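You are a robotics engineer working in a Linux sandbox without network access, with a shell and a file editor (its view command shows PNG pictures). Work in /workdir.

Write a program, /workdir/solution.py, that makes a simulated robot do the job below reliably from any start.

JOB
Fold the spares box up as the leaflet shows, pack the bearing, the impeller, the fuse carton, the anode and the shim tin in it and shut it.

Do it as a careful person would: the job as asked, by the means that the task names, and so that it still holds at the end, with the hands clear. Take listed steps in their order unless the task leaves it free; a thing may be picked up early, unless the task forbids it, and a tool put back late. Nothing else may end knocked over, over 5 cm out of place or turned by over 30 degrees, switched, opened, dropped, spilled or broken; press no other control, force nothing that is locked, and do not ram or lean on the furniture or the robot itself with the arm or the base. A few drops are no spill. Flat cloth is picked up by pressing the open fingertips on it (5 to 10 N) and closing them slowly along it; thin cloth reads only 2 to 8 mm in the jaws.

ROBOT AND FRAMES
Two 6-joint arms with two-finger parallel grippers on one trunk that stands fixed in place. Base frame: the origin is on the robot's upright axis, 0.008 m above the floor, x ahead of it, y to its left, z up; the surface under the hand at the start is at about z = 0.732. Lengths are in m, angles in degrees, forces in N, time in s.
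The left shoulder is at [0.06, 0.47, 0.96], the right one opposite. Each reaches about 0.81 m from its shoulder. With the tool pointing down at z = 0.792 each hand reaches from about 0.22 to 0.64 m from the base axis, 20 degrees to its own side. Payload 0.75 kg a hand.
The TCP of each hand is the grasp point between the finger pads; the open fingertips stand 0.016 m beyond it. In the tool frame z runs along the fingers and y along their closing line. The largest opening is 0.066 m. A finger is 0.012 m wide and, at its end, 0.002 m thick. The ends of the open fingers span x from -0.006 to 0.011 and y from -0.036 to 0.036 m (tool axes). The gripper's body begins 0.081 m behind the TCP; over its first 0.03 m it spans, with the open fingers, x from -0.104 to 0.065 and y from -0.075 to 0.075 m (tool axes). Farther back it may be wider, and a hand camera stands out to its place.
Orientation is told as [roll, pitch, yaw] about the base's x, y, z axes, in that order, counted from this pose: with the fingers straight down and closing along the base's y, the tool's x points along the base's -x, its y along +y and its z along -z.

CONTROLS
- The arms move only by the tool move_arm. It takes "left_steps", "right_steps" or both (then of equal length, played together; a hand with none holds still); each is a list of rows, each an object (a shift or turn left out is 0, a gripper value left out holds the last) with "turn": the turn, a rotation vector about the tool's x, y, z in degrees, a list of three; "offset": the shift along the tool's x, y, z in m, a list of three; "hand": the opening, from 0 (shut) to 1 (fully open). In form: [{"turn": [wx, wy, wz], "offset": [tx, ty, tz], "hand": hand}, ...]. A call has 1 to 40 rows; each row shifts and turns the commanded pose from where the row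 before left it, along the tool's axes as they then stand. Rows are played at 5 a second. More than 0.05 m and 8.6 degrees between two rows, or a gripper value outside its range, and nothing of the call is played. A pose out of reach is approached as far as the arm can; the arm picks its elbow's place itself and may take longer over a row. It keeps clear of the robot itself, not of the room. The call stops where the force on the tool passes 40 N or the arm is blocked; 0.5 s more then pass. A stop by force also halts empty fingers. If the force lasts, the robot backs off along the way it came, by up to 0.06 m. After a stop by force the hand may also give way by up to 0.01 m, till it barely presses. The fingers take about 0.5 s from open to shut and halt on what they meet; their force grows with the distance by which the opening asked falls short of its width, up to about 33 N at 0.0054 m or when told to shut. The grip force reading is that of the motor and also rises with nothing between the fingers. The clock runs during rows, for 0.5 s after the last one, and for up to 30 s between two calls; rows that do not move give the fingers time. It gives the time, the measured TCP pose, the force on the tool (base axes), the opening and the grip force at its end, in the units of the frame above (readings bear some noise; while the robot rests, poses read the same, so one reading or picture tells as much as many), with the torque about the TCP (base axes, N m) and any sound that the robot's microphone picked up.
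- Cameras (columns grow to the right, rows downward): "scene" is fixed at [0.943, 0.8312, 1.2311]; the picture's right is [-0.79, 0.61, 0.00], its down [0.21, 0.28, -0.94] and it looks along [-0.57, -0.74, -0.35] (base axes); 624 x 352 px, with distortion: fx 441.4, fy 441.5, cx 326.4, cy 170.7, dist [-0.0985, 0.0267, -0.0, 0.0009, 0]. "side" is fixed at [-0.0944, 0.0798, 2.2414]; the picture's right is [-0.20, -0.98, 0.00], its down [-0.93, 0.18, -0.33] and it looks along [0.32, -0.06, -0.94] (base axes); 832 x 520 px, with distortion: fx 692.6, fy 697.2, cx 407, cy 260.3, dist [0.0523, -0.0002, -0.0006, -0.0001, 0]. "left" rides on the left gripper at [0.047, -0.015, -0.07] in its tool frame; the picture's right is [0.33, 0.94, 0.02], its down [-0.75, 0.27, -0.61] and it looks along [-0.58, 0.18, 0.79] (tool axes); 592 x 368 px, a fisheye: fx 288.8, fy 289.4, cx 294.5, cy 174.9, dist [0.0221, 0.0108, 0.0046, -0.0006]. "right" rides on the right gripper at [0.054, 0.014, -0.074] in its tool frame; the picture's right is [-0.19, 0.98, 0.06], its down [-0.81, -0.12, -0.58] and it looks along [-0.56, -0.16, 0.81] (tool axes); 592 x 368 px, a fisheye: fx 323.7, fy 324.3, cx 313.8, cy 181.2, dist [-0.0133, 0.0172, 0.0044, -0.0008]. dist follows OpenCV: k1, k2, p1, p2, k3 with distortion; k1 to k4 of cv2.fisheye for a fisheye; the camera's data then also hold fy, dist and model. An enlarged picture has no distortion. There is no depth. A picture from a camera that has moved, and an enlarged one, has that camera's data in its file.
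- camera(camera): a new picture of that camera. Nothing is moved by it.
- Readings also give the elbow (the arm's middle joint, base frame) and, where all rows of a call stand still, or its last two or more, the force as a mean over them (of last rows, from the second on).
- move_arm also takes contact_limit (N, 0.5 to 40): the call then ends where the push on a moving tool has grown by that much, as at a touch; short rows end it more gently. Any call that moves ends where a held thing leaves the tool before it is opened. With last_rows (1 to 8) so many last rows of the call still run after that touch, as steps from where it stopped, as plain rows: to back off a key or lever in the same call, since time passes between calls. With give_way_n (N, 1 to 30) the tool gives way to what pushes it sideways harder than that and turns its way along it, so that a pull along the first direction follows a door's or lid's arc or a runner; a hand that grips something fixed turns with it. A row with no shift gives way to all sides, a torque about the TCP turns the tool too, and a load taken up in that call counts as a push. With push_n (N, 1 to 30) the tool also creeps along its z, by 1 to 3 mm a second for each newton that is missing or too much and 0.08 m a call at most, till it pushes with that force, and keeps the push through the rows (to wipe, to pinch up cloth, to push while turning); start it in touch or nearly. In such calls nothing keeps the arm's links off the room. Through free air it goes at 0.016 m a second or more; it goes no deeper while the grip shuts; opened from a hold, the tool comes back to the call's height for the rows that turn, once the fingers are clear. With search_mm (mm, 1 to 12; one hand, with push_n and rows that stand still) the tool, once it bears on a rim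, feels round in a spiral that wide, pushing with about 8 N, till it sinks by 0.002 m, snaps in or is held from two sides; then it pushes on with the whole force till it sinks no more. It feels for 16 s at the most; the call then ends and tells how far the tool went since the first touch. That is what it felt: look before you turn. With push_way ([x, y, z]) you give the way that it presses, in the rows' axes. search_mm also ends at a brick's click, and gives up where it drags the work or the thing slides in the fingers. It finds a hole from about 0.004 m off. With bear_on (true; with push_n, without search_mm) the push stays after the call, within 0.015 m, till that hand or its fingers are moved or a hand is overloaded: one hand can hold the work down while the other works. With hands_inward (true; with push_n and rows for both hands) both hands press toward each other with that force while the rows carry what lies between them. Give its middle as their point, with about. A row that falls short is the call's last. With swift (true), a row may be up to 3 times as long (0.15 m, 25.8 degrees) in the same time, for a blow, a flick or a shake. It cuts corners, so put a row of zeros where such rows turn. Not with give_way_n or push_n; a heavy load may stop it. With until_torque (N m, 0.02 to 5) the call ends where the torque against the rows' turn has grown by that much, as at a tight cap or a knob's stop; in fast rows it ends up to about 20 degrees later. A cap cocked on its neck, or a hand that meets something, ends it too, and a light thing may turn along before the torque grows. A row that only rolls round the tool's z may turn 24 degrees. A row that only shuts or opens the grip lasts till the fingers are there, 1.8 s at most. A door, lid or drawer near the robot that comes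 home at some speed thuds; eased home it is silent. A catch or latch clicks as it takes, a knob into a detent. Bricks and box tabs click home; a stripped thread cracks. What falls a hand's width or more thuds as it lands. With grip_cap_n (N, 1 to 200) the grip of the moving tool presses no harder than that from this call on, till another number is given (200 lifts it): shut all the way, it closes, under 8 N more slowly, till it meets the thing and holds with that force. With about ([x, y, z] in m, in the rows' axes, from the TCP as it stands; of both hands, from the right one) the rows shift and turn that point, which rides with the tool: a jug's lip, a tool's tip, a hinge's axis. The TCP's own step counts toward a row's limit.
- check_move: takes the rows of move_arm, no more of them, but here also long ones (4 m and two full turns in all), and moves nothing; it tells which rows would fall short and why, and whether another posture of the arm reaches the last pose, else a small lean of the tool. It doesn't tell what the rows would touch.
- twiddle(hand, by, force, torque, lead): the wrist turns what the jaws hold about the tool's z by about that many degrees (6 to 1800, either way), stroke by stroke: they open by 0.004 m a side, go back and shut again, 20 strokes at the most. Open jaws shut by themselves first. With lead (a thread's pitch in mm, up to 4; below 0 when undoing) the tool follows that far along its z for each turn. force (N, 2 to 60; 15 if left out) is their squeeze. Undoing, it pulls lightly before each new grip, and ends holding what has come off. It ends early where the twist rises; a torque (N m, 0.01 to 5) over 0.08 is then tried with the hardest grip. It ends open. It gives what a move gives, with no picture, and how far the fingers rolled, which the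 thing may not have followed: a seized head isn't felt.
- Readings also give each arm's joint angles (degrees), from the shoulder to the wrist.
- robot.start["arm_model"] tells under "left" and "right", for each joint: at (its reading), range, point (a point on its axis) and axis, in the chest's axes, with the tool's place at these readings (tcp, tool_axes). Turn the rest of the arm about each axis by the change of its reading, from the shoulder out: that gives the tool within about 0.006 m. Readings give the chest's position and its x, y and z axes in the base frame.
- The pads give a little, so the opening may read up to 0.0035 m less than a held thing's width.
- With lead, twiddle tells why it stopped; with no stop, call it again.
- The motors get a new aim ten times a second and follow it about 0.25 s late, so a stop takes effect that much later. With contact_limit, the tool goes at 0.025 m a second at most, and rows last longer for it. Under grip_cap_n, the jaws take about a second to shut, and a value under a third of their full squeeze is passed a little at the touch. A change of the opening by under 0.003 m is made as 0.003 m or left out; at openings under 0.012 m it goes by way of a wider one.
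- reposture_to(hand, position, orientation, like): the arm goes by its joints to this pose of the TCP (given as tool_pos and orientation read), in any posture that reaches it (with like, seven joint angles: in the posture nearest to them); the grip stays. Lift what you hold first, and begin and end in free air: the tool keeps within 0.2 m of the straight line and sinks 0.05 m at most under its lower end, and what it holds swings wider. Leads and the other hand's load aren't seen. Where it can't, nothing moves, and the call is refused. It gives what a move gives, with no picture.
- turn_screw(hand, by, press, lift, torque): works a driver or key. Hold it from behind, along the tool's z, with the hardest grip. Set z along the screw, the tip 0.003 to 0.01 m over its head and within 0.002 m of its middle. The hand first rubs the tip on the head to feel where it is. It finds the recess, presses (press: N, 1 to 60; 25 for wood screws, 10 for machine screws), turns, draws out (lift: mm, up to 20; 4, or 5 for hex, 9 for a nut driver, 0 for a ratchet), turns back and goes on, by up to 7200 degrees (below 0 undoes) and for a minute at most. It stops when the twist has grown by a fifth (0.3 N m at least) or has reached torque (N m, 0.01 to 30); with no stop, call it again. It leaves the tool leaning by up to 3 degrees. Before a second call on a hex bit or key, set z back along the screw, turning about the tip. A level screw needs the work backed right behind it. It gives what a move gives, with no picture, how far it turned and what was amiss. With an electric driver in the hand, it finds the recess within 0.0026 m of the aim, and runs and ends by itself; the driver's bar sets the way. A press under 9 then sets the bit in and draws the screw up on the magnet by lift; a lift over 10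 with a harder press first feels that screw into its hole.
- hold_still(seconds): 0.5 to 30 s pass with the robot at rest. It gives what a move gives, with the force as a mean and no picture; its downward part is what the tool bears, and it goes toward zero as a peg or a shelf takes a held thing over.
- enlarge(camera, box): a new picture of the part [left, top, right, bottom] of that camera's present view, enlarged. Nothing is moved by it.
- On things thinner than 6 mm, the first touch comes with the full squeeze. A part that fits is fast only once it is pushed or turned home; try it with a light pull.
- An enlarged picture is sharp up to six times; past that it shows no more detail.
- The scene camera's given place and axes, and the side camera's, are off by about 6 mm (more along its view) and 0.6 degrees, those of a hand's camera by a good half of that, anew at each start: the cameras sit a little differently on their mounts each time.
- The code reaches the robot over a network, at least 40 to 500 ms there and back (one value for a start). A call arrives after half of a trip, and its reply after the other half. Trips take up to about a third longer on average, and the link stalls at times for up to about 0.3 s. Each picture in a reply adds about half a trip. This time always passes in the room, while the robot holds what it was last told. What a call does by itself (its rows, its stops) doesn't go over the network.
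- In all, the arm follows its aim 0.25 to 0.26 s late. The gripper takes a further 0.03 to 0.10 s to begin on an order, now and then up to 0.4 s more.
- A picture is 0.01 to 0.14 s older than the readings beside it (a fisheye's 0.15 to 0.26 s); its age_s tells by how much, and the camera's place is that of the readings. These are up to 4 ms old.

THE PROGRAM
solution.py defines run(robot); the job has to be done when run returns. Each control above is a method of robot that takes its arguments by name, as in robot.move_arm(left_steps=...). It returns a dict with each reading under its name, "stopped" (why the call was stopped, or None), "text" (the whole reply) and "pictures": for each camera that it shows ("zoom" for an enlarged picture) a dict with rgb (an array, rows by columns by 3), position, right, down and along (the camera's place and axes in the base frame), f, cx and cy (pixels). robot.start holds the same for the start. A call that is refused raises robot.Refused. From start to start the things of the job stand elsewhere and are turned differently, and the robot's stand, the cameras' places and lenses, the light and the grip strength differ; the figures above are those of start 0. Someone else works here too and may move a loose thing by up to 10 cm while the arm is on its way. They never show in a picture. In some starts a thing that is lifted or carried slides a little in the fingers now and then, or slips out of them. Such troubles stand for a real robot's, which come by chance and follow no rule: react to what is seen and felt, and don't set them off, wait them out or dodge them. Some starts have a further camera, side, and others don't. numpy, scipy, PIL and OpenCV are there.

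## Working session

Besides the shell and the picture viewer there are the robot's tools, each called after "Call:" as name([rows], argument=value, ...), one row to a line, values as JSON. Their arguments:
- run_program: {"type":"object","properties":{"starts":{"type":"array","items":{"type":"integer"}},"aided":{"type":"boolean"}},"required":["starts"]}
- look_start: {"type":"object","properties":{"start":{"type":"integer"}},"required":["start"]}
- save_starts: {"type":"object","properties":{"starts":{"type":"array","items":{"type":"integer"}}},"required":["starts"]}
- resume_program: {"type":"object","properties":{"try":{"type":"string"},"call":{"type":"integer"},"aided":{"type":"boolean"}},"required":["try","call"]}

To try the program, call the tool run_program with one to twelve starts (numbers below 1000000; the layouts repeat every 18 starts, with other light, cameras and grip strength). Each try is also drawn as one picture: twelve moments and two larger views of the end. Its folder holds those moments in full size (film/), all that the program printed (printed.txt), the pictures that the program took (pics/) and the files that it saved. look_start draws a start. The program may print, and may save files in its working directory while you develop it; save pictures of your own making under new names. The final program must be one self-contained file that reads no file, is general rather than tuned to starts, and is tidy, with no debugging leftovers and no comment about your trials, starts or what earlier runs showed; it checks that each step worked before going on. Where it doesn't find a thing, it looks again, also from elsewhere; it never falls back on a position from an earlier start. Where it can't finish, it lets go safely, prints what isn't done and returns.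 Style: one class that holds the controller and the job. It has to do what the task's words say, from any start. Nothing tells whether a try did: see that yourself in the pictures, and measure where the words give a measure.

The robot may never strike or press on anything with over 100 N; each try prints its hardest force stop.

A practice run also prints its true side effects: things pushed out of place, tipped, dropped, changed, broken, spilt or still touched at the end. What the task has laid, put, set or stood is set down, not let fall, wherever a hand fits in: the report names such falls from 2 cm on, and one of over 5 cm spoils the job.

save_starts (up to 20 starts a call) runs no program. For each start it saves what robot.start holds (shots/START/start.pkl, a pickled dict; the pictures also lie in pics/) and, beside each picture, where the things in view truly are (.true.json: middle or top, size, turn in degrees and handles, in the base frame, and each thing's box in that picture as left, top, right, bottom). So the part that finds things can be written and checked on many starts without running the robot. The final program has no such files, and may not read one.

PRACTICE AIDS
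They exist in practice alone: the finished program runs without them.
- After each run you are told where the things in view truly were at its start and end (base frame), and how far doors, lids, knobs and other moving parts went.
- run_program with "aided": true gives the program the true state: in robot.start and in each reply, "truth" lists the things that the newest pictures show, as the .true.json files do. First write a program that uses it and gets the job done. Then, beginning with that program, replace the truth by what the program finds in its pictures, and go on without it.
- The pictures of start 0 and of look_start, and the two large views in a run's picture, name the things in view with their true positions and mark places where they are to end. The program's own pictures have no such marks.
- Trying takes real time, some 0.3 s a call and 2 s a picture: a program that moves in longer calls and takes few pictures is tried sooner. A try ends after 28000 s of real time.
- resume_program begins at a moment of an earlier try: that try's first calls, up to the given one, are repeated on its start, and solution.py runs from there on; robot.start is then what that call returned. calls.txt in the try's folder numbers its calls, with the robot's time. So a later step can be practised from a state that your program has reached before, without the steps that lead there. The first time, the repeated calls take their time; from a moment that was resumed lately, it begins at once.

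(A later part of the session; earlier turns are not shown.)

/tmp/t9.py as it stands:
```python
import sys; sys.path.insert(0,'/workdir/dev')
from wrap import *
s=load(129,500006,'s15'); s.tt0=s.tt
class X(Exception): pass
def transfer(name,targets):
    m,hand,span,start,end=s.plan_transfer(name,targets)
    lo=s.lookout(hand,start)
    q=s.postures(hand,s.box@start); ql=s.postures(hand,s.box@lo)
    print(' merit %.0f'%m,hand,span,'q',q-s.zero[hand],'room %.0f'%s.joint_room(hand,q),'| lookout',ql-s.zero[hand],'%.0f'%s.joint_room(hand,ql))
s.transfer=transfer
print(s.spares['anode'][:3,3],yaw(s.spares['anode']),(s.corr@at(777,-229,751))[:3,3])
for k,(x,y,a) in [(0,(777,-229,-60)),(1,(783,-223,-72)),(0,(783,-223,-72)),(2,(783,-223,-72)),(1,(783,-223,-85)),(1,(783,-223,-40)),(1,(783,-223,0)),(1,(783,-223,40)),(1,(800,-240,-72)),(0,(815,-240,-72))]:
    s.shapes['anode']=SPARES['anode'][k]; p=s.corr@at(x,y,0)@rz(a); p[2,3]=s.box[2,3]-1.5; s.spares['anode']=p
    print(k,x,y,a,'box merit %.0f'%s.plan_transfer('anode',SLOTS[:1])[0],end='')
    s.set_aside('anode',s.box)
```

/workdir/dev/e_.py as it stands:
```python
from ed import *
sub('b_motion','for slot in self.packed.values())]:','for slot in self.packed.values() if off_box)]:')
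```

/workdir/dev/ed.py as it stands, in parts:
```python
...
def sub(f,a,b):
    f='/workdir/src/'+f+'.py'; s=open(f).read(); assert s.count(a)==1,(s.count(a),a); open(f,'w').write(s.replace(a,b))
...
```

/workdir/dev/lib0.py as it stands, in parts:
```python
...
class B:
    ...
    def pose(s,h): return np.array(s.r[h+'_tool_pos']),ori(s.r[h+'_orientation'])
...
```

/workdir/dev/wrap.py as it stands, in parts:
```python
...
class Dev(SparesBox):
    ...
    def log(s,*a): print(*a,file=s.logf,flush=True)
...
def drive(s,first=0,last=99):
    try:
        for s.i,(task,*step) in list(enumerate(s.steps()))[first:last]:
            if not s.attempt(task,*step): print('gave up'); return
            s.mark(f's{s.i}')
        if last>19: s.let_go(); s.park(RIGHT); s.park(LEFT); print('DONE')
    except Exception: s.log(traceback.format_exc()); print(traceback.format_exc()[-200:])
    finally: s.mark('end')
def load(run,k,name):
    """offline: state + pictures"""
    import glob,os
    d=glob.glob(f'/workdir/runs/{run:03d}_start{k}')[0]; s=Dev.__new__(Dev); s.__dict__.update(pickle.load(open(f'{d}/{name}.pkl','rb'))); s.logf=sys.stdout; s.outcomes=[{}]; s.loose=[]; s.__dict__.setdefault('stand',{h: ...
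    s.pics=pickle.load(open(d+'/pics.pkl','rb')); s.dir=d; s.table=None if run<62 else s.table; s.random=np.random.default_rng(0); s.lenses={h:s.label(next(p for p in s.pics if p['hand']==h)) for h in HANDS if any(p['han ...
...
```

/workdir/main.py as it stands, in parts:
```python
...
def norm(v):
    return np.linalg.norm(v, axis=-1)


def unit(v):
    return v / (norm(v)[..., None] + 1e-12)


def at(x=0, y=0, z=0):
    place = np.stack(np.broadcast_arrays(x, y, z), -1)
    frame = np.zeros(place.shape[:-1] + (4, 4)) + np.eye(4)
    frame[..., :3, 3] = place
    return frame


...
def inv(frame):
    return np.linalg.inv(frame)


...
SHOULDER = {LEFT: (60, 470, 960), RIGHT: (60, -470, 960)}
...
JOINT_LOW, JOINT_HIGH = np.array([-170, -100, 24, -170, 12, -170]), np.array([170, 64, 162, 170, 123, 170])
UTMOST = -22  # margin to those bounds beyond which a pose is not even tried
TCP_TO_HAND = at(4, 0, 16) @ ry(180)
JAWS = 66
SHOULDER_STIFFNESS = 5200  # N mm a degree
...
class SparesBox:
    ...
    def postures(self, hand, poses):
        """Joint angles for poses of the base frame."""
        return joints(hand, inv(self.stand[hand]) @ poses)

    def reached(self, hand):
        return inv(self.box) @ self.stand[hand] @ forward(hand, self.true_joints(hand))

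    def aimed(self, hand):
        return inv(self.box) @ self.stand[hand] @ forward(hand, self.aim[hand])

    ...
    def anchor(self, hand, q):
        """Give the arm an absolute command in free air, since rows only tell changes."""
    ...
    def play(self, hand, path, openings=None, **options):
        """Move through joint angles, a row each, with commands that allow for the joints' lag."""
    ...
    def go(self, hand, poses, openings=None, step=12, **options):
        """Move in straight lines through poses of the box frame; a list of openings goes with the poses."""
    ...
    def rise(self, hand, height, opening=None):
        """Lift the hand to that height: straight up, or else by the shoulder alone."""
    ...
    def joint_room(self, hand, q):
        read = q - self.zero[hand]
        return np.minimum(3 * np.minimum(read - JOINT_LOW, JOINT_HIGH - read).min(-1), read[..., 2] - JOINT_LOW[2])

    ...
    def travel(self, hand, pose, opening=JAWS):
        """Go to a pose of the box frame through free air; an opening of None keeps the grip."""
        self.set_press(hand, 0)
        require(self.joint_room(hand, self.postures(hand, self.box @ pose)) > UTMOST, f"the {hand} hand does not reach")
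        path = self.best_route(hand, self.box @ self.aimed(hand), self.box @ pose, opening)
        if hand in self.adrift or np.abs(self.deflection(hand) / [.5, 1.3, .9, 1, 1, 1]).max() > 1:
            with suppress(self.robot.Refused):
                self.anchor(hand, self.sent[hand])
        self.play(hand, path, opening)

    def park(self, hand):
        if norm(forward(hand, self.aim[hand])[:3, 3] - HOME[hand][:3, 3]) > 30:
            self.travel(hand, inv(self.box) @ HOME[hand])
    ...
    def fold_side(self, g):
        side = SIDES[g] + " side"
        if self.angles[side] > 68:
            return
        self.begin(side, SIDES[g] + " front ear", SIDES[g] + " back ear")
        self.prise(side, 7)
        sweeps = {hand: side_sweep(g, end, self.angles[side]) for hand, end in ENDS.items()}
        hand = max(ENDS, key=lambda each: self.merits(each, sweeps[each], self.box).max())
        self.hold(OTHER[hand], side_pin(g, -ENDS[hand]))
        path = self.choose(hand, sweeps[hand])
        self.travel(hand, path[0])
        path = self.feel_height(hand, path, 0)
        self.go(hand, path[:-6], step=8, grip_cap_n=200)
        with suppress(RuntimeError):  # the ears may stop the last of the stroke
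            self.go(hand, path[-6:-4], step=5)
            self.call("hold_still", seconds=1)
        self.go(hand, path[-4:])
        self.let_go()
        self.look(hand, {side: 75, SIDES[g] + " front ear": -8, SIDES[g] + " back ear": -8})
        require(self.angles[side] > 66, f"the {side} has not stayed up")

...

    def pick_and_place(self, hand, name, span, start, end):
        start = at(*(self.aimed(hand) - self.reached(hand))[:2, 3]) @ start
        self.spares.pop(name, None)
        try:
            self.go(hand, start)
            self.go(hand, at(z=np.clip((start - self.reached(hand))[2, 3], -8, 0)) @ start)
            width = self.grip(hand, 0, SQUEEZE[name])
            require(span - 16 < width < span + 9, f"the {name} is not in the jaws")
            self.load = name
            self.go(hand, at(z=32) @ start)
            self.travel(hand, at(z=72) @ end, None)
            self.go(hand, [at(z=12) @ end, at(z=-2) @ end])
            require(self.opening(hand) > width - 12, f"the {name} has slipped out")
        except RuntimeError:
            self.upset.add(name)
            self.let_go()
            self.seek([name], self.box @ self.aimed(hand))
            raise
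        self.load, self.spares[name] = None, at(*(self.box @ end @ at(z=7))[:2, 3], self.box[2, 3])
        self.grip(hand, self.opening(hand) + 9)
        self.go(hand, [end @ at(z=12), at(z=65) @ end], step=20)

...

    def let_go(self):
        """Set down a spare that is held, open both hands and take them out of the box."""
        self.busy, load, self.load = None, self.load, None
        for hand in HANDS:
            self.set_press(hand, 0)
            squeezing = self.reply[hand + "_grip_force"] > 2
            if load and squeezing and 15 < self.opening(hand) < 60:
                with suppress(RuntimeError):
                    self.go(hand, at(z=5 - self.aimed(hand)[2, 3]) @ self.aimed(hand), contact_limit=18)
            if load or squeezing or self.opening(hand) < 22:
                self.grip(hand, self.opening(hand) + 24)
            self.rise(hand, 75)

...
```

```bash
cd /workdir && awk '/MARK s15/{f=1} f' runs/129_start500006/log.txt | cut -c1-260 | head -60; sed -n 58,92p src/e_job.py; cat build.py
```

```text
MARK s15 563 t=1622 real=1456
564 r approach/travel [ 191 -282   79] w66 N0 P0  @4,-0,-2,-0 F [-23  -8   3] e49
DET shim tin/0 z113 0.79 [ 2. -0.] pic565
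DET anode/0 z113 0.82 [-1. -3.] pic565
566 r transfer/approach [ 231 -285   40] w66 N0 P3  @4,-0,-2,-0 F [-23  -6   5] e47
DET anode/0 z48 0.64 [-3. -8.] pic567
568 r transfer/pick_and_place [ 233 -285   13] w66 N0 P2  @4,-0,-2,-0 F [-23  -7   6] e45
569 r transfer/pick_and_place [ 233 -285   13] w66 N0 P2  @4,-0,-2,-0 F [-24  -7   8] e45
570 r pick_and_place/grip [ 235 -284   13] w52 N22 P0  @4,-0,-2,-0 F [-28  -8   6] e44
571 r transfer/pick_and_place [ 231 -284   37] w52 N23 P-2  @4,-0,-2,-0 F [ 28   8 -11] e46
572 r pick_and_place/travel [ 222 -281   42] w52 N22 P-284  @4,-0,-2,-0 F [-3  0  0] e44 stopped in row 4 (right hand): the force on the tool passed its limit at 40 N (the readings are from after the stop); the commanded pose is now the me
573 l let_go/grip [ 62 487 258] w66 N0 P15  @4,-0,-2,-0 F [ 6 -2 -1] e117
574 r pick_and_place/let_go [ 224 -281   44] w52 N22 P31  @4,-0,-2,-0 F [14  4 -1] e44 stopped in row 2 (right hand): the force on the tool changed by as much as was asked; the commanded pose now lies on the row's line, as far along as t
575 r let_go/grip [ 227 -281   49] w66 N0 P0  @4,-0,-2,-0 F [-13  -6  -2] e43
576 r let_go/rise [ 229 -281   98] w66 N0 P11  @4,-0,-2,-0 F [ 1  0 -7] e44
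577 r travel/anchor [ 228 -281   97] w0 N0 P0  @4,-0,-2,-0 F [-15  -6  -2] e44
578 r view/travel [ 114 -257  147] w66 N0 P-1  @4,-0,-2,-0 F [24  8 -1] e55
DET anode/0 z208 0.88 [-1.  1.] pic579
DET anode/1 z208 0.76 [-3.  1.] pic579
DET anode/2 z208 0.61 [-17.   7.] pic579
SEEK True 1 ['shim tin', 'anode']
FAIL 16 stopped in row 4 (right hand): the force on the tool passed its limit at 40 N (the readings are from after the stop); the commanded pose is now the measured one
581 r view/travel [ 40  19 165] w66 N0 P2  @4,-0,-2,-0 F [12 11 -1] e58
583 r view/travel [-76  22 166] w66 N0 P2  @4,-0,-2,-0 F [11 14 -1] e77
585 r view/travel [-35 -70 170] w66 N0 P-1  @4,-0,-2,-0 F [-15 -11  -4] e69
586 LOOK q0.96 1s [0 0 0] nbe98/84
587 r approach/travel [ 161 -302   79] w66 N0 P-2  @4,0,-2,0 F [-20  -3   3] e60
DET shim tin/0 z114 0.75 [2. 0.] pic588
DET anode/0 z114 0.88 [-3.  2.] pic588
DET anode/1 z114 0.70 [-13.   0.] pic588
DET anode/2 z114 0.10 [-85.   6.] pic588
589 r transfer/approach [ 201 -295   39] w56 N0 P0  @4,0,-2,0 F [-17  -2   8] e57
DET anode/0 z49 0.73 [-7.  2.] pic590
DET anode/1 z49 0.59 [-35.   4.] pic590
DET anode/2 z49 0.21 [10. -1.] pic590
591 r transfer/pick_and_place [ 203 -296   13] w56 N0 P-1  @4,0,-2,0 F [-16  -3   8] e56
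592 r transfer/pick_and_place [ 203 -297   13] w56 N0 P-1  @4,0,-2,0 F [-17  -3   9] e56
593 r pick_and_place/grip [ 204 -298   14] w30 N23 P-2  @4,0,-2,0 F [-6 -1  4] e55
594 r transfer/pick_and_place [ 200 -296   37] w30 N23 P-5  @4,0,-2,0 F [ 19   4 -12] e57
595 r pick_and_place/travel [ 49 -32 138] w30 N24 P-3  @4,0,-2,0 F [-3 -6  0] e66
596 r pick_and_place/travel [ 49 -31  86] w30 N24 P-3  @4,0,-2,0 F [2 4 2] e67
597 r transfer/pick_and_place [ 51 -30  17] w30 N23 P1  @4,0,-2,0 F [-10 -16   7] e66
598 r pick_and_place/grip [ 52 -29  17] w38 N0 P1  @4,0,-2,0 F [-6 -8  5] e66
599 r transfer/pick_and_place [ 51 -32  83] w38 N0 P0  @4,0,-2,0 F [-1 -3 -6] e67
600 r view/travel [ 43  14 209] w66 N0 P1  @4,0,-2,0 F [-2 -1 -7] e61
602 r view/travel [-81  22 196] w66 N0 P1  @4,0,-2,0 F [13 14  1] e72
604 r view/travel [ -7 -61 151] w66 N0 P-0  @4,0,-2,0 F [-22  -6   3] e56
605 LOOK q0.96 1s [0 0 0] nbe98/84
DET anode/0 z314 0.66 [ 0. -0.] pic601
DET anode/1 z314 0.62 [2. 2.] pic601
DET anode/2 z314 0.61 [-13.   2.] pic601
DET anode/0 z283 0.48 [-68. -63.] pic603
DET anode/1 z283 0.33 [ 3. -8.] pic603
DET anode/2 z283 0.70 [-76. -68.] pic603
DET anode/0 z218 0.83 [1. 1.] pic605
DET anode/1 z218 0.78 [1. 1.] pic605
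DET anode/2 z218 0.36 [-5. -7.] pic605
DET fuse carton/0 z314 0.84 [-1. -1.] pic601
DET fuse carton/0 z283 0.74 [2. 0.] pic603
DET fuse carton/0 z218 0.59 [91. 45.] pic605
            boxes, totals = np.r_[boxes, more], np.r_[totals, self.place_costs(more, stage, gap) + ahead]
        there = self.place_costs(boxes[totals.argmin()], stage, gap)
        return (boxes[totals.argmin()], there) if there < .8 * here - 80 else (None, here)

    def set_aside(self, name, box):
        """Move a spare to where the box does not meet it on its way to that place."""
        spots = self.leaflet @ at(*np.mgrid[-320:220:20, -460:560:20].reshape(2, -1), -1.5)
        places = spots[:, :3, 3]
        others = [norm(places - place[:3, 3]) - 15 for other, place in self.spares.items() if other != name]
        room = np.min([self.gaps(self.box, places), self.passing_gaps(box, places), self.scene_distance(places), *others], 0)
        reach = norm((places - SHOULDER[LEFT if self.spares[name][1, 3] > 0 else RIGHT])[:, :2])
        merits = (np.interp(room, [-200, 60, 150], [-200, 60, 90])
                  - np.interp(reach, [200, 290, 470, 620, 680], [99, 0, 0, 25, 99])
                  - 999 * (~self.on_top(places, 55) | (places[:, 0] < 250)))
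        self.transfer(name, inv(self.box) @ spots[np.argsort(-merits)[:3]])

    def make_room(self, stage, gap=35):
        """Shift the box to where the strokes of a stage can be made, `gap` from the spares, or move those out of its way."""
        moved = []
        for _ in range(4):
            box, cost = self.best_place(stage, gap)
            if cost > 500 and stage != "lid" and not moved:
                spares, self.spares = self.spares, {}
                goal, goal_cost = self.best_place(stage, gap)
                self.spares, goal = spares, self.box if goal is None else goal
                if goal_cost < cost - 350:
                    self.let_go()
                    moved = list(compress(spares, (self.gaps(goal) < 55) | (self.overlaps(goal) > 0)))
                    for name in moved:
                        self.set_aside(name, goal)
                    continue
            if box is None:
                return
            (self.carry if self.angles["far side"] > 50 else self.drag)(inv(self.box) @ box)

"""src/*.py -> main.py (and with 'final' -> solution.py)"""
import glob,sys
s=''.join(open(f).read() for f in sorted(glob.glob('/workdir/src/*.py'))).rstrip()+'\n'
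open('/workdir/main.py','w').write(s)
if 'final' in sys.argv: open('/workdir/solution.py','w').write(s)
```

```bash
cd /workdir && ls runs | tail -28; for d in runs/127_start* runs/128_start*; do if grep -q "failed" $d/printed.txt; then echo == $d; cut -c1-170 $d/printed.txt | head -8; fi; done; head -c 600 runs/128_start370/calls.txt 2>/dev/null; grep -n -i "stop" runs/12[78]_start*/calls.txt | cut -c1-250 | head -20
```

```text
124_start38
125_start38
126_start38
127_start368
127_start369
127_start370
127_start371
127_start372
127_start373
127_start374
127_start375
127_start376
127_start377
127_start378
127_start379
128_start500006
128_start500007
128_start500008
128_start500009
128_start500010
128_start500011
128_start77780
128_start77781
128_start77782
128_start77783
128_start77784
128_start77785
129_start500006
== runs/127_start370
A try to raise the back wall failed: stopped in row 2 (left hand): the force on the tool passed its limit at 40 N (the readings are from after the stop); the commanded po
The box is packed and shut.
== runs/127_start371
A try to fold in the far front ear failed: stopped in row 1 (left hand): the force on the tool passed its limit at 40 N (the readings are from after the stop); the comman
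A try to roll the front wall over and lock its tabs failed: stopped in row 4 (right hand): the force on the tool passed its limit at 48 N (the readings are from after the
The box is packed and shut.
== runs/127_start374
A try to lift the far side failed: the right hand does not reach
The box is packed and shut.
== runs/127_start375
A try to fold in the near wing failed: stopped in row 1 (right hand): the force on the tool passed its limit at 40 N (the readings are from after the stop); the commanded
A try to pack the shim tin failed: stopped in row 10 (right hand): the held thing left the tool; the commanded pose is now the measured one
The box is packed and shut.
== runs/127_start378
A try to fold up the near side failed: the near side has not stayed up
A try to pack the shim tin failed: stopped in row 5 (left hand): the held thing left the tool; the commanded pose is now the measured one
The box is packed and shut.
== runs/127_start379
A try to fold in the far wing failed: the far wing has not stayed in
The box is packed and shut.
== runs/128_start500006
A try to pack the anode failed: stopped in row 4 (right hand): the force on the tool passed its limit at 40 N (the readings are from after the stop); the commanded pose i
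A try to pack the anode failed: the right hand does not reach
A try to pack the anode failed: the right hand does not reach
A try to pack the anode failed: the right hand does not reach
A try to pack the anode failed: the right hand does not reach
Not done: pack the anode; pack the shim tin; shut the lid
== runs/128_start77785
A try to lift the far side failed: stopped in row 10 (right hand): the force on the tool passed its limit at 40 N (the readings are from after the stop); the commanded po
The box is packed and shut.
```

```bash
cd /workdir && ls runs/127_start370 runs/127_start370/pics | head -30; head -5 runs/127_start370/calls.txt | cut -c1-300; grep -h -o "F \[[^]]*\] e[0-9]*" runs/129_start500006/log.txt | python3 -c "
import sys,re,numpy as np
D=np.array([[int(x) for x in re.findall(r'-?\d+',l)] for l in sys.stdin])
F=np.linalg.norm(D[:,:3],axis=1)
for lo in range(20,130,10):
    m=(D[:,3]>=lo)&(D[:,3]<lo+10)
    if m.any(): print(lo,m.sum(),F[m].mean().round(),F[m].max().round())
"; grep -h "passed its limit" runs/*/log.txt | cut -c1-150 | tail -40
```

```text
runs/127_start370:
calls.txt
film
film.png
pics
printed.txt
solution.py

runs/127_start370/pics:
000_left.json
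000_left.png
000_right.json
000_right.png
000_scene.json
000_scene.png
000_side.json
000_side.png
005_left.json
005_left.png
007_left.json
007_left.png
010_left.json
010_left.png
012_left.json
012_left.png
015_right.json
015_right.png
017_right.json
017_right.png
020_right.json
1 2.6 s reposture_to
2 3.8 s reposture_to
3 6.7 s move_arm
4 6.8 s camera
5 10.1 s move_arm
30 3 16.0 27.0
40 40 18.0 35.0
50 73 17.0 35.0
60 90 15.0 32.0
70 85 15.0 34.0
80 40 14.0 30.0
90 47 13.0 29.0
100 44 13.0 28.0
110 44 11.0 16.0
120 25 11.0 18.0
FAIL 1 stopped in row 9 (right hand): the force on the tool passed its limit at 41 N (the readings are from after the stop); the commanded pose is now
491 l fold_ear [-92  41  21] w8 N15 P2 nbe172 ns91 @4,5,-3,1 stopped in row 15 (right hand): the force on the tool passed its limit at 40 N (the readi
FAIL 9 stopped in row 15 (right hand): the force on the tool passed its limit at 40 N (the readings are from after the stop); the commanded pose is no
198 r fold_ear [ 94 -43  20] w8 N16 P2 ffe172 fs88 @4,1,-1,2 stopped in row 15 (left hand): the force on the tool passed its limit at 40 N (the readin
FAIL 3 stopped in row 15 (left hand): the force on the tool passed its limit at 40 N (the readings are from after the stop); the commanded pose is now
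139 r fold_side/prise [-110  -60   15] w50 N0 P47 ns16 @4,3,-4,0 stopped in row 10 (right hand): the force on the tool passed its limit at 40 N (the r
FAIL 2 stopped in row 10 (right hand): the force on the tool passed its limit at 40 N (the readings are from after the stop); the commanded pose is no
81 l prise/press [113  56   1] w66 N0 P26  @-3,-3,-2,-0 stopped in row 1 (left hand): the force on the tool passed its limit at 40 N (the readings are
FAIL 1 stopped in row 1 (left hand): the force on the tool passed its limit at 40 N (the readings are from after the stop); the commanded pose is now 
97 l prise/press [117  57   0] w66 N0 P24  @-3,-3,-2,-0 stopped in row 1 (left hand): the force on the tool passed its limit at 40 N (the readings are
FAIL 1 stopped in row 1 (left hand): the force on the tool passed its limit at 40 N (the readings are from after the stop); the commanded pose is now 
359 l raise_back_wall [  2  63 202] w2 N30 P-258 fl-38 bw91 @3,7,-2,0 stopped in row 23 (left hand): the force on the tool passed its limit at 40 N (t
FAIL 10 stopped in row 23 (left hand): the force on the tool passed its limit at 40 N (the readings are from after the stop); the commanded pose is no
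287 r fold_ear [-93 -40  23] w8 N14 P1 nfe172 ns90 @2,-2,-2,-0 stopped in row 15 (left hand): the force on the tool passed its limit at 40 N (the read
FAIL 4 stopped in row 15 (left hand): the force on the tool passed its limit at 40 N (the readings are from after the stop); the commanded pose is now
143 r prise/lift_edge [-111  -61   14] w51 N0 P80 ns15 @4,5,-2,0 stopped in row 10 (right hand): the force on the tool passed its limit at 40 N (the r
FAIL 2 stopped in row 10 (right hand): the force on the tool passed its limit at 40 N (the readings are from after the stop); the commanded pose is no
386 r raise_back_wall/take_wall [  3 -75  46] w30 N0 P36 iw58 wt64 fw50 ffe101 nfe101 fs89 ns89 @2,0,-2,1 stopped in row 4 (right hand): the force on 
FAIL 10 stopped in row 4 (right hand): the force on the tool passed its limit at 46 N (the readings are from after the stop); the commanded pose is no
494 l raise_back_wall [  0  61 205] w2 N33 P-216 fl-38 bw91 @5,7,-2,1 stopped in row 23 (left hand): the force on the tool passed its limit at 40 N (t
FAIL 10 stopped in row 23 (left hand): the force on the tool passed its limit at 40 N (the readings are from after the stop); the commanded pose is no
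524 l raise_back_wall [  1  63 203] w2 N27 P-265 fl-38 bw91 @5,11,-2,1 stopped in row 23 (left hand): the force on the tool passed its limit at 40 N (
FAIL 10 stopped in row 23 (left hand): the force on the tool passed its limit at 40 N (the readings are from after the stop); the commanded pose is no
616 r carry/take_wall [  6 -76  47] w30 N1 P41  @7,-3,-2,0 stopped in row 4 (right hand): the force on the tool passed its limit at 47 N (the readings
FAIL 12 stopped in row 4 (right hand): the force on the tool passed its limit at 47 N (the readings are from after the stop); the commanded pose is no
628 r carry/take_wall [  4 -74  47] w30 N1 P40  @8,-1,-2,2 stopped in row 4 (right hand): the force on the tool passed its limit at 46 N (the readings
FAIL 12 stopped in row 4 (right hand): the force on the tool passed its limit at 46 N (the readings are from after the stop); the commanded pose is no
196 r fold_ear [ 97 -40  23] w8 N12 P3 ffe172 fs87 @4,-5,-0,-0 stopped in row 14 (left hand): the force on the tool passed its limit at 40 N (the read
FAIL 3 stopped in row 14 (left hand): the force on the tool passed its limit at 40 N (the readings are from after the stop); the commanded pose is now
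164 r fold_ear [ 97 -41  22] w8 N20 P1 ffe172 fs88 @4,2,-1,1 stopped in row 14 (left hand): the force on the tool passed its limit at 40 N (the readin
FAIL 3 stopped in row 14 (left hand): the force on the tool passed its limit at 40 N (the readings are from after the stop); the commanded pose is now
224 r fold_ear [-94 -41  22] w8 N26 P-1 nfe172 ns90 @-1,-1,-2,0 stopped in row 15 (left hand): the force on the tool passed its limit at 40 N (the rea
FAIL 4 stopped in row 15 (left hand): the force on the tool passed its limit at 40 N (the readings are from after the stop); the commanded pose is now
79 l lift_edge/press [114  57   0] w66 N0 P23  @-3,-4,-3,-1 stopped in row 1 (left hand): the force on the tool passed its limit at 40 N (the readings
FAIL 1 stopped in row 1 (left hand): the force on the tool passed its limit at 40 N (the readings are from after the stop); the commanded pose is now 
78 l lift_edge/press [113  57   0] w66 N0 P25  @-3,-5,-2,-1 stopped in row 1 (left hand): the force on the tool passed its limit at 40 N (the readings
FAIL 1 stopped in row 1 (left hand): the force on the tool passed its limit at 40 N (the readings are from after the stop); the commanded pose is now 
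200 l fold_side [-34  56  22] w66 N1 P7 nbe-14 ns140 nfe-14 @5,1,-3,-2 stopped in row 5 (left hand): the force on the tool passed its limit at 40 N (t
572 r pick_and_place/travel [ 222 -281   42] w52 N22 P-284  @4,-0,-2,-0 F [-3  0  0] e44 stopped in row 4 (right hand): the force on the tool passed i
FAIL 16 stopped in row 4 (right hand): the force on the tool passed its limit at 40 N (the readings are from after the stop); the commanded pose is no
```

```bash
cd /workdir && cat dev/ed.py && python3 -c "
import pickle,glob
d=pickle.load(open(sorted(glob.glob('shots/*/start.pkl'))[0],'rb'))
m=d['arm_model']['right']
print(m.keys() if isinstance(m,dict) else type(m))
for j in (m['joints'] if isinstance(m,dict) and 'joints' in m else m): print(j if not isinstance(j,dict) else j.get('range'))
" && time python3 /tmp/t9.py
```

```text
"""tiny editing helpers"""
import re
def sub(f,a,b):
    f='/workdir/src/'+f+'.py'; s=open(f).read(); assert s.count(a)==1,(s.count(a),a); open(f,'w').write(s.replace(a,b))
def meth(f,name,new):
    """replace a method (or top-level function) by name"""
    f='/workdir/src/'+f+'.py'; s=open(f).read(); m=re.search(r'^( *)def '+name+r'\(.*?(?=^ {0,4}(?:def |@|class |# ---|[A-Z_]+ = )|\Z)' if '    def '+name+'(' in s else r'^()def '+name+r'\(.*?(?=^\S|\Z)',s,re.S|re.M)
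    open(f,'w').write(s[:m.start()]+(new.strip('\n')+('\n\n' if m.group(1) else '\n\n\n') if new else '')+s[m.end():])
dict_keys(['at', 'range', 'point', 'axis', 'slides', 'tcp', 'tool_axes'])
at
range
point
axis
slides
tcp
tool_axes
[ 771.1 -232.4  751.4] 119.99999999999999 [ 772.1 -232.9  751. ]
0 777 -229 -60 box merit -64 merit -58 right 52 q [18.8 69.3 42.5  2.5 13.1 -8.1] room -16 | lookout [19.6 56.1 48.6 -3.3 34.2 -2.2] 24
1 783 -223 -72 box merit -86 merit -80 right 50 q [19.7 72.4 35.9 -5.5 17.1  7.3] room -25 | lookout [19.8 59.1 42.3 -3.1 37.9  5.1] 15
0 783 -223 -72 box merit -86 merit -80 right 52 q [19.7 72.4 35.9 -5.5 17.1  7.3] room -25 | lookout [19.8 59.1 42.3 -3.1 37.9  5.1] 15
2 783 -223 -72 box merit -86 merit -80 right 30 q [19.7 72.4 35.9 -5.5 17.1  7.3] room -25 | lookout [19.8 59.1 42.3 -3.1 37.9  5.1] 15
1 783 -223 -85 box merit -91 merit -85 right 50 q [ 20.6  72.4  36.2 -15.3  17.   24.9] room -25 | lookout [20.  58.6 43.8 -4.1 36.6 14.2] 16
1 783 -223 -40 box merit -94 merit -88 right 50 q [ 18.6  71.7  38.5   9.9  13.9 -22.4] room -23 | lookout [19.9 57.  47.7 -3.7 32.6 -8.9] 21
1 783 -223 0 box merit -77 merit -70 right 20 q [19.1 71.6 38.7  0.7 13.5 11.8] room -23 | lookout [17.8 57.3 47.2  5.8 33.2  6.4] 20
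1 783 -223 40 box merit -77 merit -70 right 20 q [ 19.1  71.6  38.7   2.2  13.5 -13.4] room -23 | lookout [20.6 57.2 47.5 -6.7 32.9 -4.4] 21
1 800 -240 -72 box merit -140 merit -134 right 50 q [17.7 78.7 23.1 -0.6 23.7  1.5] room -44 | lookout [17.7 63.6 33.5 -1.1 42.3  1.9] 1
0 815 -240 -72 box merit -1718 merit -2889 left 52 q [ -44.2   78.6 -222.3    3.3   91.2  -61.6] room -739 | lookout [ -47.7   74.4 -203.5   15.9   89.3  -64.6] -682
real	0m2.532s
user	0m2.408s
sys	0m0.222s
```

```bash
cd /workdir && python3 -c "
import pickle,glob
d=pickle.load(open(sorted(glob.glob('shots/*/start.pkl'))[0],'rb'))
print(d['arm_model']['right']['range'])
"; python3 - <<'E'
import json,glob,numpy as np
R=[]
for f in sorted(glob.glob('/workdir/shots/*/pics/*.true.json')):
    d=json.load(open(f)); d=d if isinstance(d,list) else d.get('things',d)
    for t in d:
        if t['name'] in('anode','bearing','impeller','fuse carton','shim tin'):
            c=1000*np.array(t['centre'][:2]); r=min(np.hypot(c[0]-60,c[1]-470),np.hypot(c[0]-60,c[1]+470))
            R.append((round(r),f.split('/')[3],t['name'],tuple(c.round().astype(int).tolist())))
R=sorted(set(R))[::-1]; print(len(R),len({r[1] for r in R})); print(R[:14])
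E
grep -n "anode" runs/129_start500006/log.txt | head -20; grep -n "set_aside\|transfer" runs/129_start500006/log.txt | head -5
```

```text
[[-175.0, 175.0], [-104.0, 70.0], [0.0, 0.0], [2.0, 178.0], [-175.0, 175.0], [-105.0, 126.0], [-175.0, 175.0]]
1205 241
[(756, '92', 'anode', (777, -229)), (756, '74', 'anode', (777, -229)), (756, '56', 'anode', (777, -229)), (756, '164', 'anode', (777, -229)), (718, '87', 'shim tin', (770, -365)), (718, '33', 'shim tin', (770, -365)), (718, '177', 'shim tin', (770, -365)), (718, '15', 'shim tin', (770, -365)), (718, '123', 'shim tin', (770, -365)), (718, '1095', 'shim tin', (770, -365)), (718, '1023', 'shim tin', (770, -365)), (717, '69', 'shim tin', (769, -365)), (717, '51', 'shim tin', (769, -365)), (717, '159', 'shim tin', (769, -365))]
37:DET anode/0 z335 0.56 [-614.   98.] pic10
40:DET anode/0 z285 0.86 [-1. -1.] pic61
66:SEEK True 17 ['impeller', 'fuse carton', 'shim tin', 'anode', 'bearing']
488:SEEK True 1 ['shim tin', 'anode', 'fuse carton']
519:DET anode/0 z113 0.82 [-1. -3.] pic565
521:DET anode/0 z48 0.64 [-3. -8.] pic567
533:DET anode/0 z208 0.88 [-1.  1.] pic579
534:DET anode/1 z208 0.76 [-3.  1.] pic579
535:DET anode/2 z208 0.61 [-17.   7.] pic579
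536:SEEK True 1 ['shim tin', 'anode']
544:DET anode/0 z114 0.88 [-3.  2.] pic588
545:DET anode/1 z114 0.70 [-13.   0.] pic588
546:DET anode/2 z114 0.10 [-85.   6.] pic588
548:DET anode/0 z49 0.73 [-7.  2.] pic590
549:DET anode/1 z49 0.59 [-35.   4.] pic590
550:DET anode/2 z49 0.21 [10. -1.] pic590
564:DET anode/0 z314 0.66 [ 0. -0.] pic601
565:DET anode/1 z314 0.62 [2. 2.] pic601
566:DET anode/2 z314 0.61 [-13.   2.] pic601
567:DET anode/0 z283 0.48 [-68. -63.] pic603
434:499 l transfer/approach [281 314  31] w66 N0 P2  @4,1,-2,0 F [-15   3   3] e72
436:501 l transfer/pick_and_place [279 316   3] w66 N0 P1  @4,1,-2,0 F [3 0 5] e73
437:502 l transfer/pick_and_place [279 315   3] w66 N0 P1  @4,1,-2,0 F [4 0 5] e73
439:504 l transfer/pick_and_place [280 316  32] w46 N23 P-4  @4,1,-2,0 F [  0   0 -10] e72
442:507 l transfer/pick_and_place [-52  34   7] w46 N23 P3 nbe94 @4,1,-2,0 F [ 2 -2  9] e42
```

```bash
cd /workdir && python3 - <<'E'
import sys; sys.path.insert(0,'dev')
from ed import *
sub('a_head','''UTMOST = -22  # margin to those bounds beyond which a pose is not even tried
''','''UTMOST = -22  # margin to those bounds beyond which a pose is not even tried
STRETCHED = 52  # with the elbow straighter than this, the friction of a brisk move can pass for a collision
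''')
sub('b_motion','''                self.anchor(hand, self.sent[hand])
        self.play(hand, path, opening)
''','''                self.anchor(hand, self.sent[hand])
        path = np.vstack([np.linspace(a, b, 5 if min(a[2], b[2]) < STRETCHED and opening is None else 2)[1:]
                          for a, b in zip([self.aim[hand], *path], path)])
        self.play(hand, path, opening)
''')
sub('e_job','''    def pick_and_place(self, hand, name, span, start, end):
        start = at(*(self.aimed(hand) - self.reached(hand))[:2, 3]) @ start
''','''    def within_reach(self, hand, pose):
        """The pose, drawn a little toward the shoulder if the arm would not quite get to it."""
        inward = unit((inv(self.box) @ at(*SHOULDER[hand]) - pose)[:2, 3])
        poses = at(*np.outer(inward, np.arange(11))) @ pose
        return poses[self.joint_room(hand, self.postures(hand, self.box @ poses)).clip(max=UTMOST + 6).argmax()]

    def pick_and_place(self, hand, name, span, start, end):
        start = self.within_reach(hand, at(*(self.aimed(hand) - self.reached(hand))[:2, 3]) @ start)
''')
sub('e_job','''                with suppress(RuntimeError):
                    self.go(hand, at(z=5 - self.aimed(hand)[2, 3]) @ self.aimed(hand), contact_limit=18)
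''','''                self.set_down(hand)
''')
sub('e_job','''    def let_go(self):
''','''    def set_down(self, hand):
        """Lower a hand till it is just over the top, or stays behind its aim because something bears its load."""
        with suppress(RuntimeError):
            while self.aimed(hand)[2, 3] > max(9, self.reached(hand)[2, 3] - 7):
                self.go(hand, self.within_reach(hand, at(z=-6) @ self.aimed(hand)))

    def let_go(self):
''')
E
python3 build.py; grep -n "travel(.*None" src/*.py
cat > solution.py <<'E'
import sys; sys.path.insert(0,'/workdir/dev')
from wrap import *
def run(robot): drive(Dev(robot,'/workdir/runs/129_start500006/s15.pkl'),16,17)
E
```

```text
src/e_job.py:521:            self.travel(hand, at(z=72) @ end, None)
```

Call:
resume_program(try="129_start500006", call=563, aided=true)

```text
start 500006: the program ran to its end; ended at 1711 s after 35 calls; force stops 0; side effects: none; picture: runs/130_start500006/film.png
truly, at the start (base frame, m): spares box middle [0.464, -0.074, 0.751], turned 30.0 degrees; bearing middle [0.558, 0.352, 0.76], turned 147.0 degrees; spares box inside top [0.463, -0.072, 0.752], turned 30.0 degrees; impeller middle [0.29, 0.448, 0.76], turned 40.0 degrees; fuse carton middle [0.607, -0.324, 0.759], turned -31.0 degrees; anode middle [0.777, -0.229, 0.759], turned -60.0 degrees; shim tin middle [0.742, -0.372, 0.759], turned 136.0 degrees; spares box lid middle [0.361, 0.106, 0.751], turned to 0.0 degrees (shut 90.0, open 0.0); spares box right lid wing middle [0.456, 0.164, 0.751], turned to 0.0 degrees (shut 90.0, open 0.0); spares box lid flap middle [0.313, 0.19, 0.751], turned to 0.0 degrees (shut 90.0, open 0.0); spares box back wall middle [0.411, 0.018, 0.751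], turned to -0.0 degrees (shut 90.0, open 0.0); spares box right back ear middle [0.517, 0.078, 0.751], turned to 0.0 degrees (shut 90.0, open 0.0); spares box left lid wing middle [0.263, 0.054, 0.751], turned to 0.0 degrees (shut 90.0, open 0.0); spares box left back ear middle [0.306, -0.042, 0.751], turned to 0.0 degrees (shut 90.0, open 0.0); spares box right side middle [0.569, -0.014, 0.751], turned to 0.0 degrees (shut 90.0, open 0.0); spares box left side middle [0.358, -0.134, 0.751], turned to 0.0 degrees (shut 90.0, open 0.0)
truly, at the end (base frame, m): spares box middle [0.444, -0.066, 0.751], turned 24.0 degrees; bearing middle [0.382, -0.054, 0.763], turned 164.0 degrees; spares box inside top [0.443, -0.065, 0.752], turned 24.0 degrees; impeller middle [0.443, -0.065, 0.763], turned -126.0 degrees; fuse carton middle [0.412, -0.111, 0.762], turned -4.0 degrees; anode middle [0.501, -0.075, 0.762], turned -66.0 degrees; shim tin middle [0.742, -0.372, 0.759], turned 136.0 degrees; spares box wall top middle [0.476, -0.138, 0.8], turned to 83.4 degrees (shut 90.0, open 0.0); spares box inner wall middle [0.474, -0.134, 0.777], turned to 95.7 degrees (shut 90.0, open 0.0); spares box front wall middle [0.477, -0.141, 0.776], turned to 89.5 degrees (shut 90.0, open 0.0); spares box left front ear middle [0.414, -0.165, 0.776], turned to 89.9 degrees (shut 90.0, open 0.0); spares box right front ear middle [0.537, -0.11, 0.776], turned to 89.6 degrees (shut 90.0, open 0.0); spares box left side middle [0.355, -0.106, 0.776], turned to 88.7 degrees (shut 90.0, open 0.0); spares box right side middle [0.532, -0.027, 0.776], turned to 89.4 degrees (shut 90.0, open 0.0); spares box left back ear middle [0.347, -0.02, 0.776], turned to 83.7 degrees (shut 90.0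, open 0.0); spares box right back ear middle [0.477, 0.029, 0.776], turned to 101.2 degrees (shut 90.0, open 0.0)
truly, parts that move: spares box lid turns from 90 (shut) to 0 (open) degrees: 0 at the start, -1.7 to 12 on the way, -0.5 at the end; spares box right lid wing turns from 90 (shut) to 0 (open) degrees: 0 at the start, 0 to 172 on the way, 93 at the end; spares box lid flap turns from 90 (shut) to 0 (open) degrees: 0 at the start, -41.6 to 55.6 on the way, 50 at the end; spares box back wall turns from 90 (shut) to 0 (open) degrees: -0 at the start, -0.7 to 90.9 on the way, 33.7 at the end; spares box right back ear turns from 90 (shut) to 0 (open) degrees: 0 at the start, -11.7 to 172 on the way, 101.2 at the end; spares box left lid wing turns from 90 (shut) to 0 (open) degrees: 0 at the start, 0 to 172 on the way, 93.3 at the end; spares box left back ear turns from 90 (shut) to 0 (open) degrees: 0 at the start, -27.9 to 172 on the way, 83.7 at the end; spares box right side turns from 90 (shut) to 0 (open) degrees: 0 at the start, 0 to 140.2 on the way, 89.4 at the end
```

```bash
cd /workdir; grep -v "^DET" runs/130_start500006/log.txt | cut -c1-170
```

```text
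564 r approach/travel [ 191 -281   79] w66 N0 P1  @4,-0,-2,-0 F [-22  -6   3] e49
566 r transfer/approach [ 232 -285   41] w66 N0 P2  @4,-0,-2,-0 F [-16  -4   5] e47
568 r transfer/pick_and_place [ 233 -285   13] w66 N0 P1  @4,-0,-2,-0 F [-24  -6   8] e45
569 r transfer/pick_and_place [ 233 -285   13] w66 N0 P1  @4,-0,-2,-0 F [-24  -5   7] e45
570 r pick_and_place/grip [ 234 -286   14] w52 N22 P-0  @4,-0,-2,-0 F [-7 -1  4] e45
571 r transfer/pick_and_place [ 229 -286   36] w52 N22 P-2  @4,-0,-2,-0 F [ 26   9 -12] e47
572 r travel/anchor [ 228 -286   35] w0 N0 P0  @4,-0,-2,-0 F [ 4  1 -8] e47
573 r pick_and_place/travel [ 167 -243   76] w52 N22 P-9  @4,-0,-2,-0 F [23 10 -8] e58
574 r pick_and_place/travel [  -2 -236   83] w52 N22 P-1  @4,-0,-2,-0 F [12 10 -9] e95
575 r transfer/pick_and_place [   1 -235   15] w52 N22 P2  @4,-0,-2,-0 F [-11 -10   9] e93
576 r pick_and_place/grip [   1 -235   12] w61 N0 P-1  @4,-0,-2,-0 F [-9 -6  6] e93
577 r transfer/pick_and_place [  -1 -236   79] w61 N0 P-1  @4,-0,-2,-0 F [-3 -2 -7] e95
578 r approach/travel [ -14 -225   86] w66 N0 P1  @4,-0,-2,-0 F [ 1  1 -6] e90
580 r approach/travel [ -10 -246   85] w66 N0 P2  @4,-0,-2,-0 F [-15  -5   0] e87
582 r transfer/approach [   1 -240   29] w56 N0 P1  @4,-0,-2,-0 F [-14  -5   3] e86
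584 r transfer/pick_and_place [   4 -238    4] w56 N0 P-0  @4,-0,-2,-0 F [-10  -4   4] e86
585 r transfer/pick_and_place [   4 -239    3] w56 N0 P-1  @4,-0,-2,-0 F [-13  -4   4] e86
586 r pick_and_place/grip [   5 -238    3] w30 N23 P-1  @4,-0,-2,-0 F [-17  -6   2] e86
587 r transfer/pick_and_place [   2 -239   32] w30 N23 P-2  @4,-0,-2,-0 F [-3 -2 -9] e86
588 r pick_and_place/travel [ 49 -29  75] w30 N22 P-4  @4,-0,-2,-0 F [-22 -19  -2] e41
589 r transfer/pick_and_place [ 48 -29   7] w30 N23 P6  @4,-0,-2,-0 F [-4 -3  8] e46
590 r pick_and_place/grip [ 47 -29   1] w38 N0 P1  @4,-0,-2,-0 F [-22 -17   4] e46
591 r transfer/pick_and_place [ 50 -30  72] w38 N0 P-0  @4,-0,-2,-0 F [-4 -4 -7] e42
592 r view/travel [ 29  38 165] w66 N0 P1  @4,-0,-2,-0 F [12 19  1] e55
594 r view/travel [-63  10 141] w66 N0 P2  @4,-0,-2,-0 F [ 4  9 -4] e110
596 r view/travel [-158  -54   43] w66 N0 P0  @4,-0,-2,-0 F [-6 -4  3] e110
597 r view/travel [-11 -76 145] w66 N0 P-1  @4,-0,-2,-0 F [-5 -2  2] e111
598 LOOK q0.96 1s [0 0 0] nbe98/84
MARK s16 598 t=1711 real=75
MARK end 598 t=1711 real=75
```

```bash
cd /workdir && diff -r src src_127 | head -70
cat > solution.py <<'E'
import sys; sys.path.insert(0,'/workdir/dev')
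from wrap import *
class T(Dev):
    k=0
    def travel(s,hand,pose,opening=JAWS):
        if opening is None:
            s.k+=1
            if s.k==1:   # abort right after the lift, a little farther out
                out=-unit((inv(s.box)@at(*SHOULDER[hand])-s.aimed(hand))[:2,3])
                s.go(hand,at(*7*out,8)@s.aimed(hand)); raise RuntimeError('test abort far')
            if s.k==3:   # abort over the front wall
                p=pose.copy(); p[:2,3]=(30,-80); super().travel(hand,at(z=15)@p,None); raise RuntimeError('test abort wall')
        return super().travel(hand,pose,opening)
    def set_down(s,hand):
        super().set_down(hand); s.log('SETDOWN',s.aimed(hand)[2,3],s.reached(hand)[2,3])
        if s.k==3:
            s.rise(hand,90); p=s.aimed(hand).copy(); p[:2,3]=(0,-200); Dev.travel(s,hand,p,None); super().set_down(hand); s.log('SETDOWN',s.aimed(hand)[2,3],s.reached(hand)[2,3])
def run(robot): drive(T(robot,'/workdir/runs/129_start500006/s15.pkl'),16,17)
E
```

```text
diff -r src/a_head.py src_127/a_head.py
122d121
< STRETCHED = 52  # with the elbow straighter than this, the friction of a brisk move can pass for a collision
diff -r src/b_motion.py src_127/b_motion.py
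252,253d251
<         path = np.vstack([np.linspace(a, b, 5 if min(a[2], b[2]) < STRETCHED and opening is None else 2)[1:]
<                           for a, b in zip([self.aim[hand], *path], path)])
diff -r src/e_job.py src_127/e_job.py
505,510d504
<     def within_reach(self, hand, pose):
<         """The pose, drawn a little toward the shoulder if the arm would not quite get to it."""
<         inward = unit((inv(self.box) @ at(*SHOULDER[hand]) - pose)[:2, 3])
<         poses = at(*np.outer(inward, np.arange(11))) @ pose
<         return poses[self.joint_room(hand, self.postures(hand, self.box @ poses)).clip(max=UTMOST + 6).argmax()]
< 
512c506
<         start = self.within_reach(hand, at(*(self.aimed(hand) - self.reached(hand))[:2, 3]) @ start)
---
>         start = at(*(self.aimed(hand) - self.reached(hand))[:2, 3]) @ start
641,646d634
<     def set_down(self, hand):
<         """Lower a hand till it is just over the top, or stays behind its aim because something bears its load."""
<         with suppress(RuntimeError):
<             while self.aimed(hand)[2, 3] > max(9, self.reached(hand)[2, 3] - 7):
<                 self.go(hand, self.within_reach(hand, at(z=-6) @ self.aimed(hand)))
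< 
654c642,643
<                 self.set_down(hand)
---
>                 with suppress(RuntimeError):
>                     self.go(hand, at(z=5 - self.aimed(hand)[2, 3]) @ self.aimed(hand), contact_limit=18)
```

Call:
resume_program(try="129_start500006", call=563, aided=true)

```text
start 500006: the program ran to its end; ended at 1822 s after 109 calls; force stops 0; side effects: none; picture: runs/131_start500006/film.png
truly, at the start (base frame, m): spares box middle [0.464, -0.074, 0.751], turned 30.0 degrees; bearing middle [0.558, 0.352, 0.76], turned 147.0 degrees; spares box inside top [0.463, -0.072, 0.752], turned 30.0 degrees; impeller middle [0.29, 0.448, 0.76], turned 40.0 degrees; fuse carton middle [0.607, -0.324, 0.759], turned -31.0 degrees; anode middle [0.777, -0.229, 0.759], turned -60.0 degrees; shim tin middle [0.742, -0.372, 0.759], turned 136.0 degrees; spares box lid middle [0.361, 0.106, 0.751], turned to 0.0 degrees (shut 90.0, open 0.0); spares box right lid wing middle [0.456, 0.164, 0.751], turned to 0.0 degrees (shut 90.0, open 0.0); spares box lid flap middle [0.313, 0.19, 0.751], turned to 0.0 degrees (shut 90.0, open 0.0); spares box back wall middle [0.411, 0.018, 0.751], turned to -0.0 degrees (shut 90.0, open 0.0); spares box right back ear middle [0.517, 0.078, 0.751], turned to 0.0 degrees (shut 90.0, open 0.0); spares box left lid wing middle [0.263, 0.054, 0.751], turned to 0.0 degrees (shut 90.0, open 0.0); spares box left back ear middle [0.306, -0.042, 0.751], turned to 0.0 degrees (shut 90.0, open 0.0); spares box right side middle [0.569, -0.014, 0.751], turned to 0.0 degrees (shut 90.0, open 0.0); spares box left side middle [0.358, -0.134, 0.751], turned to 0.0 degrees (shut 90.0, open 0.0)
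truly, at the end (base frame, m): spares box middle [0.444, -0.066, 0.751], turned 24.0 degrees; bearing middle [0.382, -0.054, 0.763], turned 164.0 degrees; spares box inside top [0.443, -0.065, 0.752], turned 24.0 degrees; impeller middle [0.443, -0.065, 0.763], turned -126.0 degrees; fuse carton middle [0.412, -0.111, 0.762], turned -4.0 degrees; anode middle [0.498, -0.072, 0.762], turned -65.0 degrees; shim tin middle [0.742, -0.372, 0.759], turned 136.0 degrees; spares box wall top middle [0.476, -0.138, 0.8], turned to 85.0 degrees (shut 90.0, open 0.0); spares box inner wall middle [0.474, -0.134, 0.776], turned to 94.1 degrees (shut 90.0, open 0.0); spares box front wall middle [0.477, -0.141, 0.776], turned to 89.4 degrees (shut 90.0, open 0.0); spares box left front ear middle [0.414, -0.165, 0.776], turned to 89.6 degrees (shut 90.0, open 0.0); spares box right front ear middle [0.537, -0.11, 0.776], turned to 89.6 degrees (shut 90.0, open 0.0); spares box left side middle [0.355, -0.106, 0.776], turned to 88.9 degrees (shut 90.0, open 0.0); spares box right side middle [0.532, -0.026, 0.776], turned to 89.4 degrees (shut 90.0, open 0.0); spares box left back ear middle [0.347, -0.02, 0.776], turned to 83.8 degrees (shut 90.0, open 0.0); spares box right back ear middle [0.477, 0.029, 0.776], turned to 101.2 degrees (shut 90.0, open 0.0)
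truly, parts that move: spares box lid turns from 90 (shut) to 0 (open) degrees: 0 at the start, -0.5 to 0 on the way, -0.5 at the end; spares box right lid wing turns from 90 (shut) to 0 (open) degrees: 0 at the start, 0 to 93 on the way, 93 at the end; spares box lid flap turns from 90 (shut) to 0 (open) degrees: 0 at the start, 0 to 50 on the way, 50 at the end; spares box back wall turns from 90 (shut) to 0 (open) degrees: -0 at the start, -0 to 33.7 on the way, 33.7 at the end; spares box right back ear turns from 90 (shut) to 0 (open) degrees: 0 at the start, 0 to 101.2 on the way, 101.2 at the end; spares box left lid wing turns from 90 (shut) to 0 (open) degrees: 0 at the start, 0 to 93.3 on the way, 93.3 at the end; spares box left back ear turns from 90 (shut) to 0 (open) degrees: 0 at the start, 0 to 83.8 on the way, 83.8 at the end; spares box right side turns from 90 (shut) to 0 (open) degrees: 0 at the start, 0 to 89.4 on the way, 89.4 at the end
16 test abort far
16 test abort wall
```

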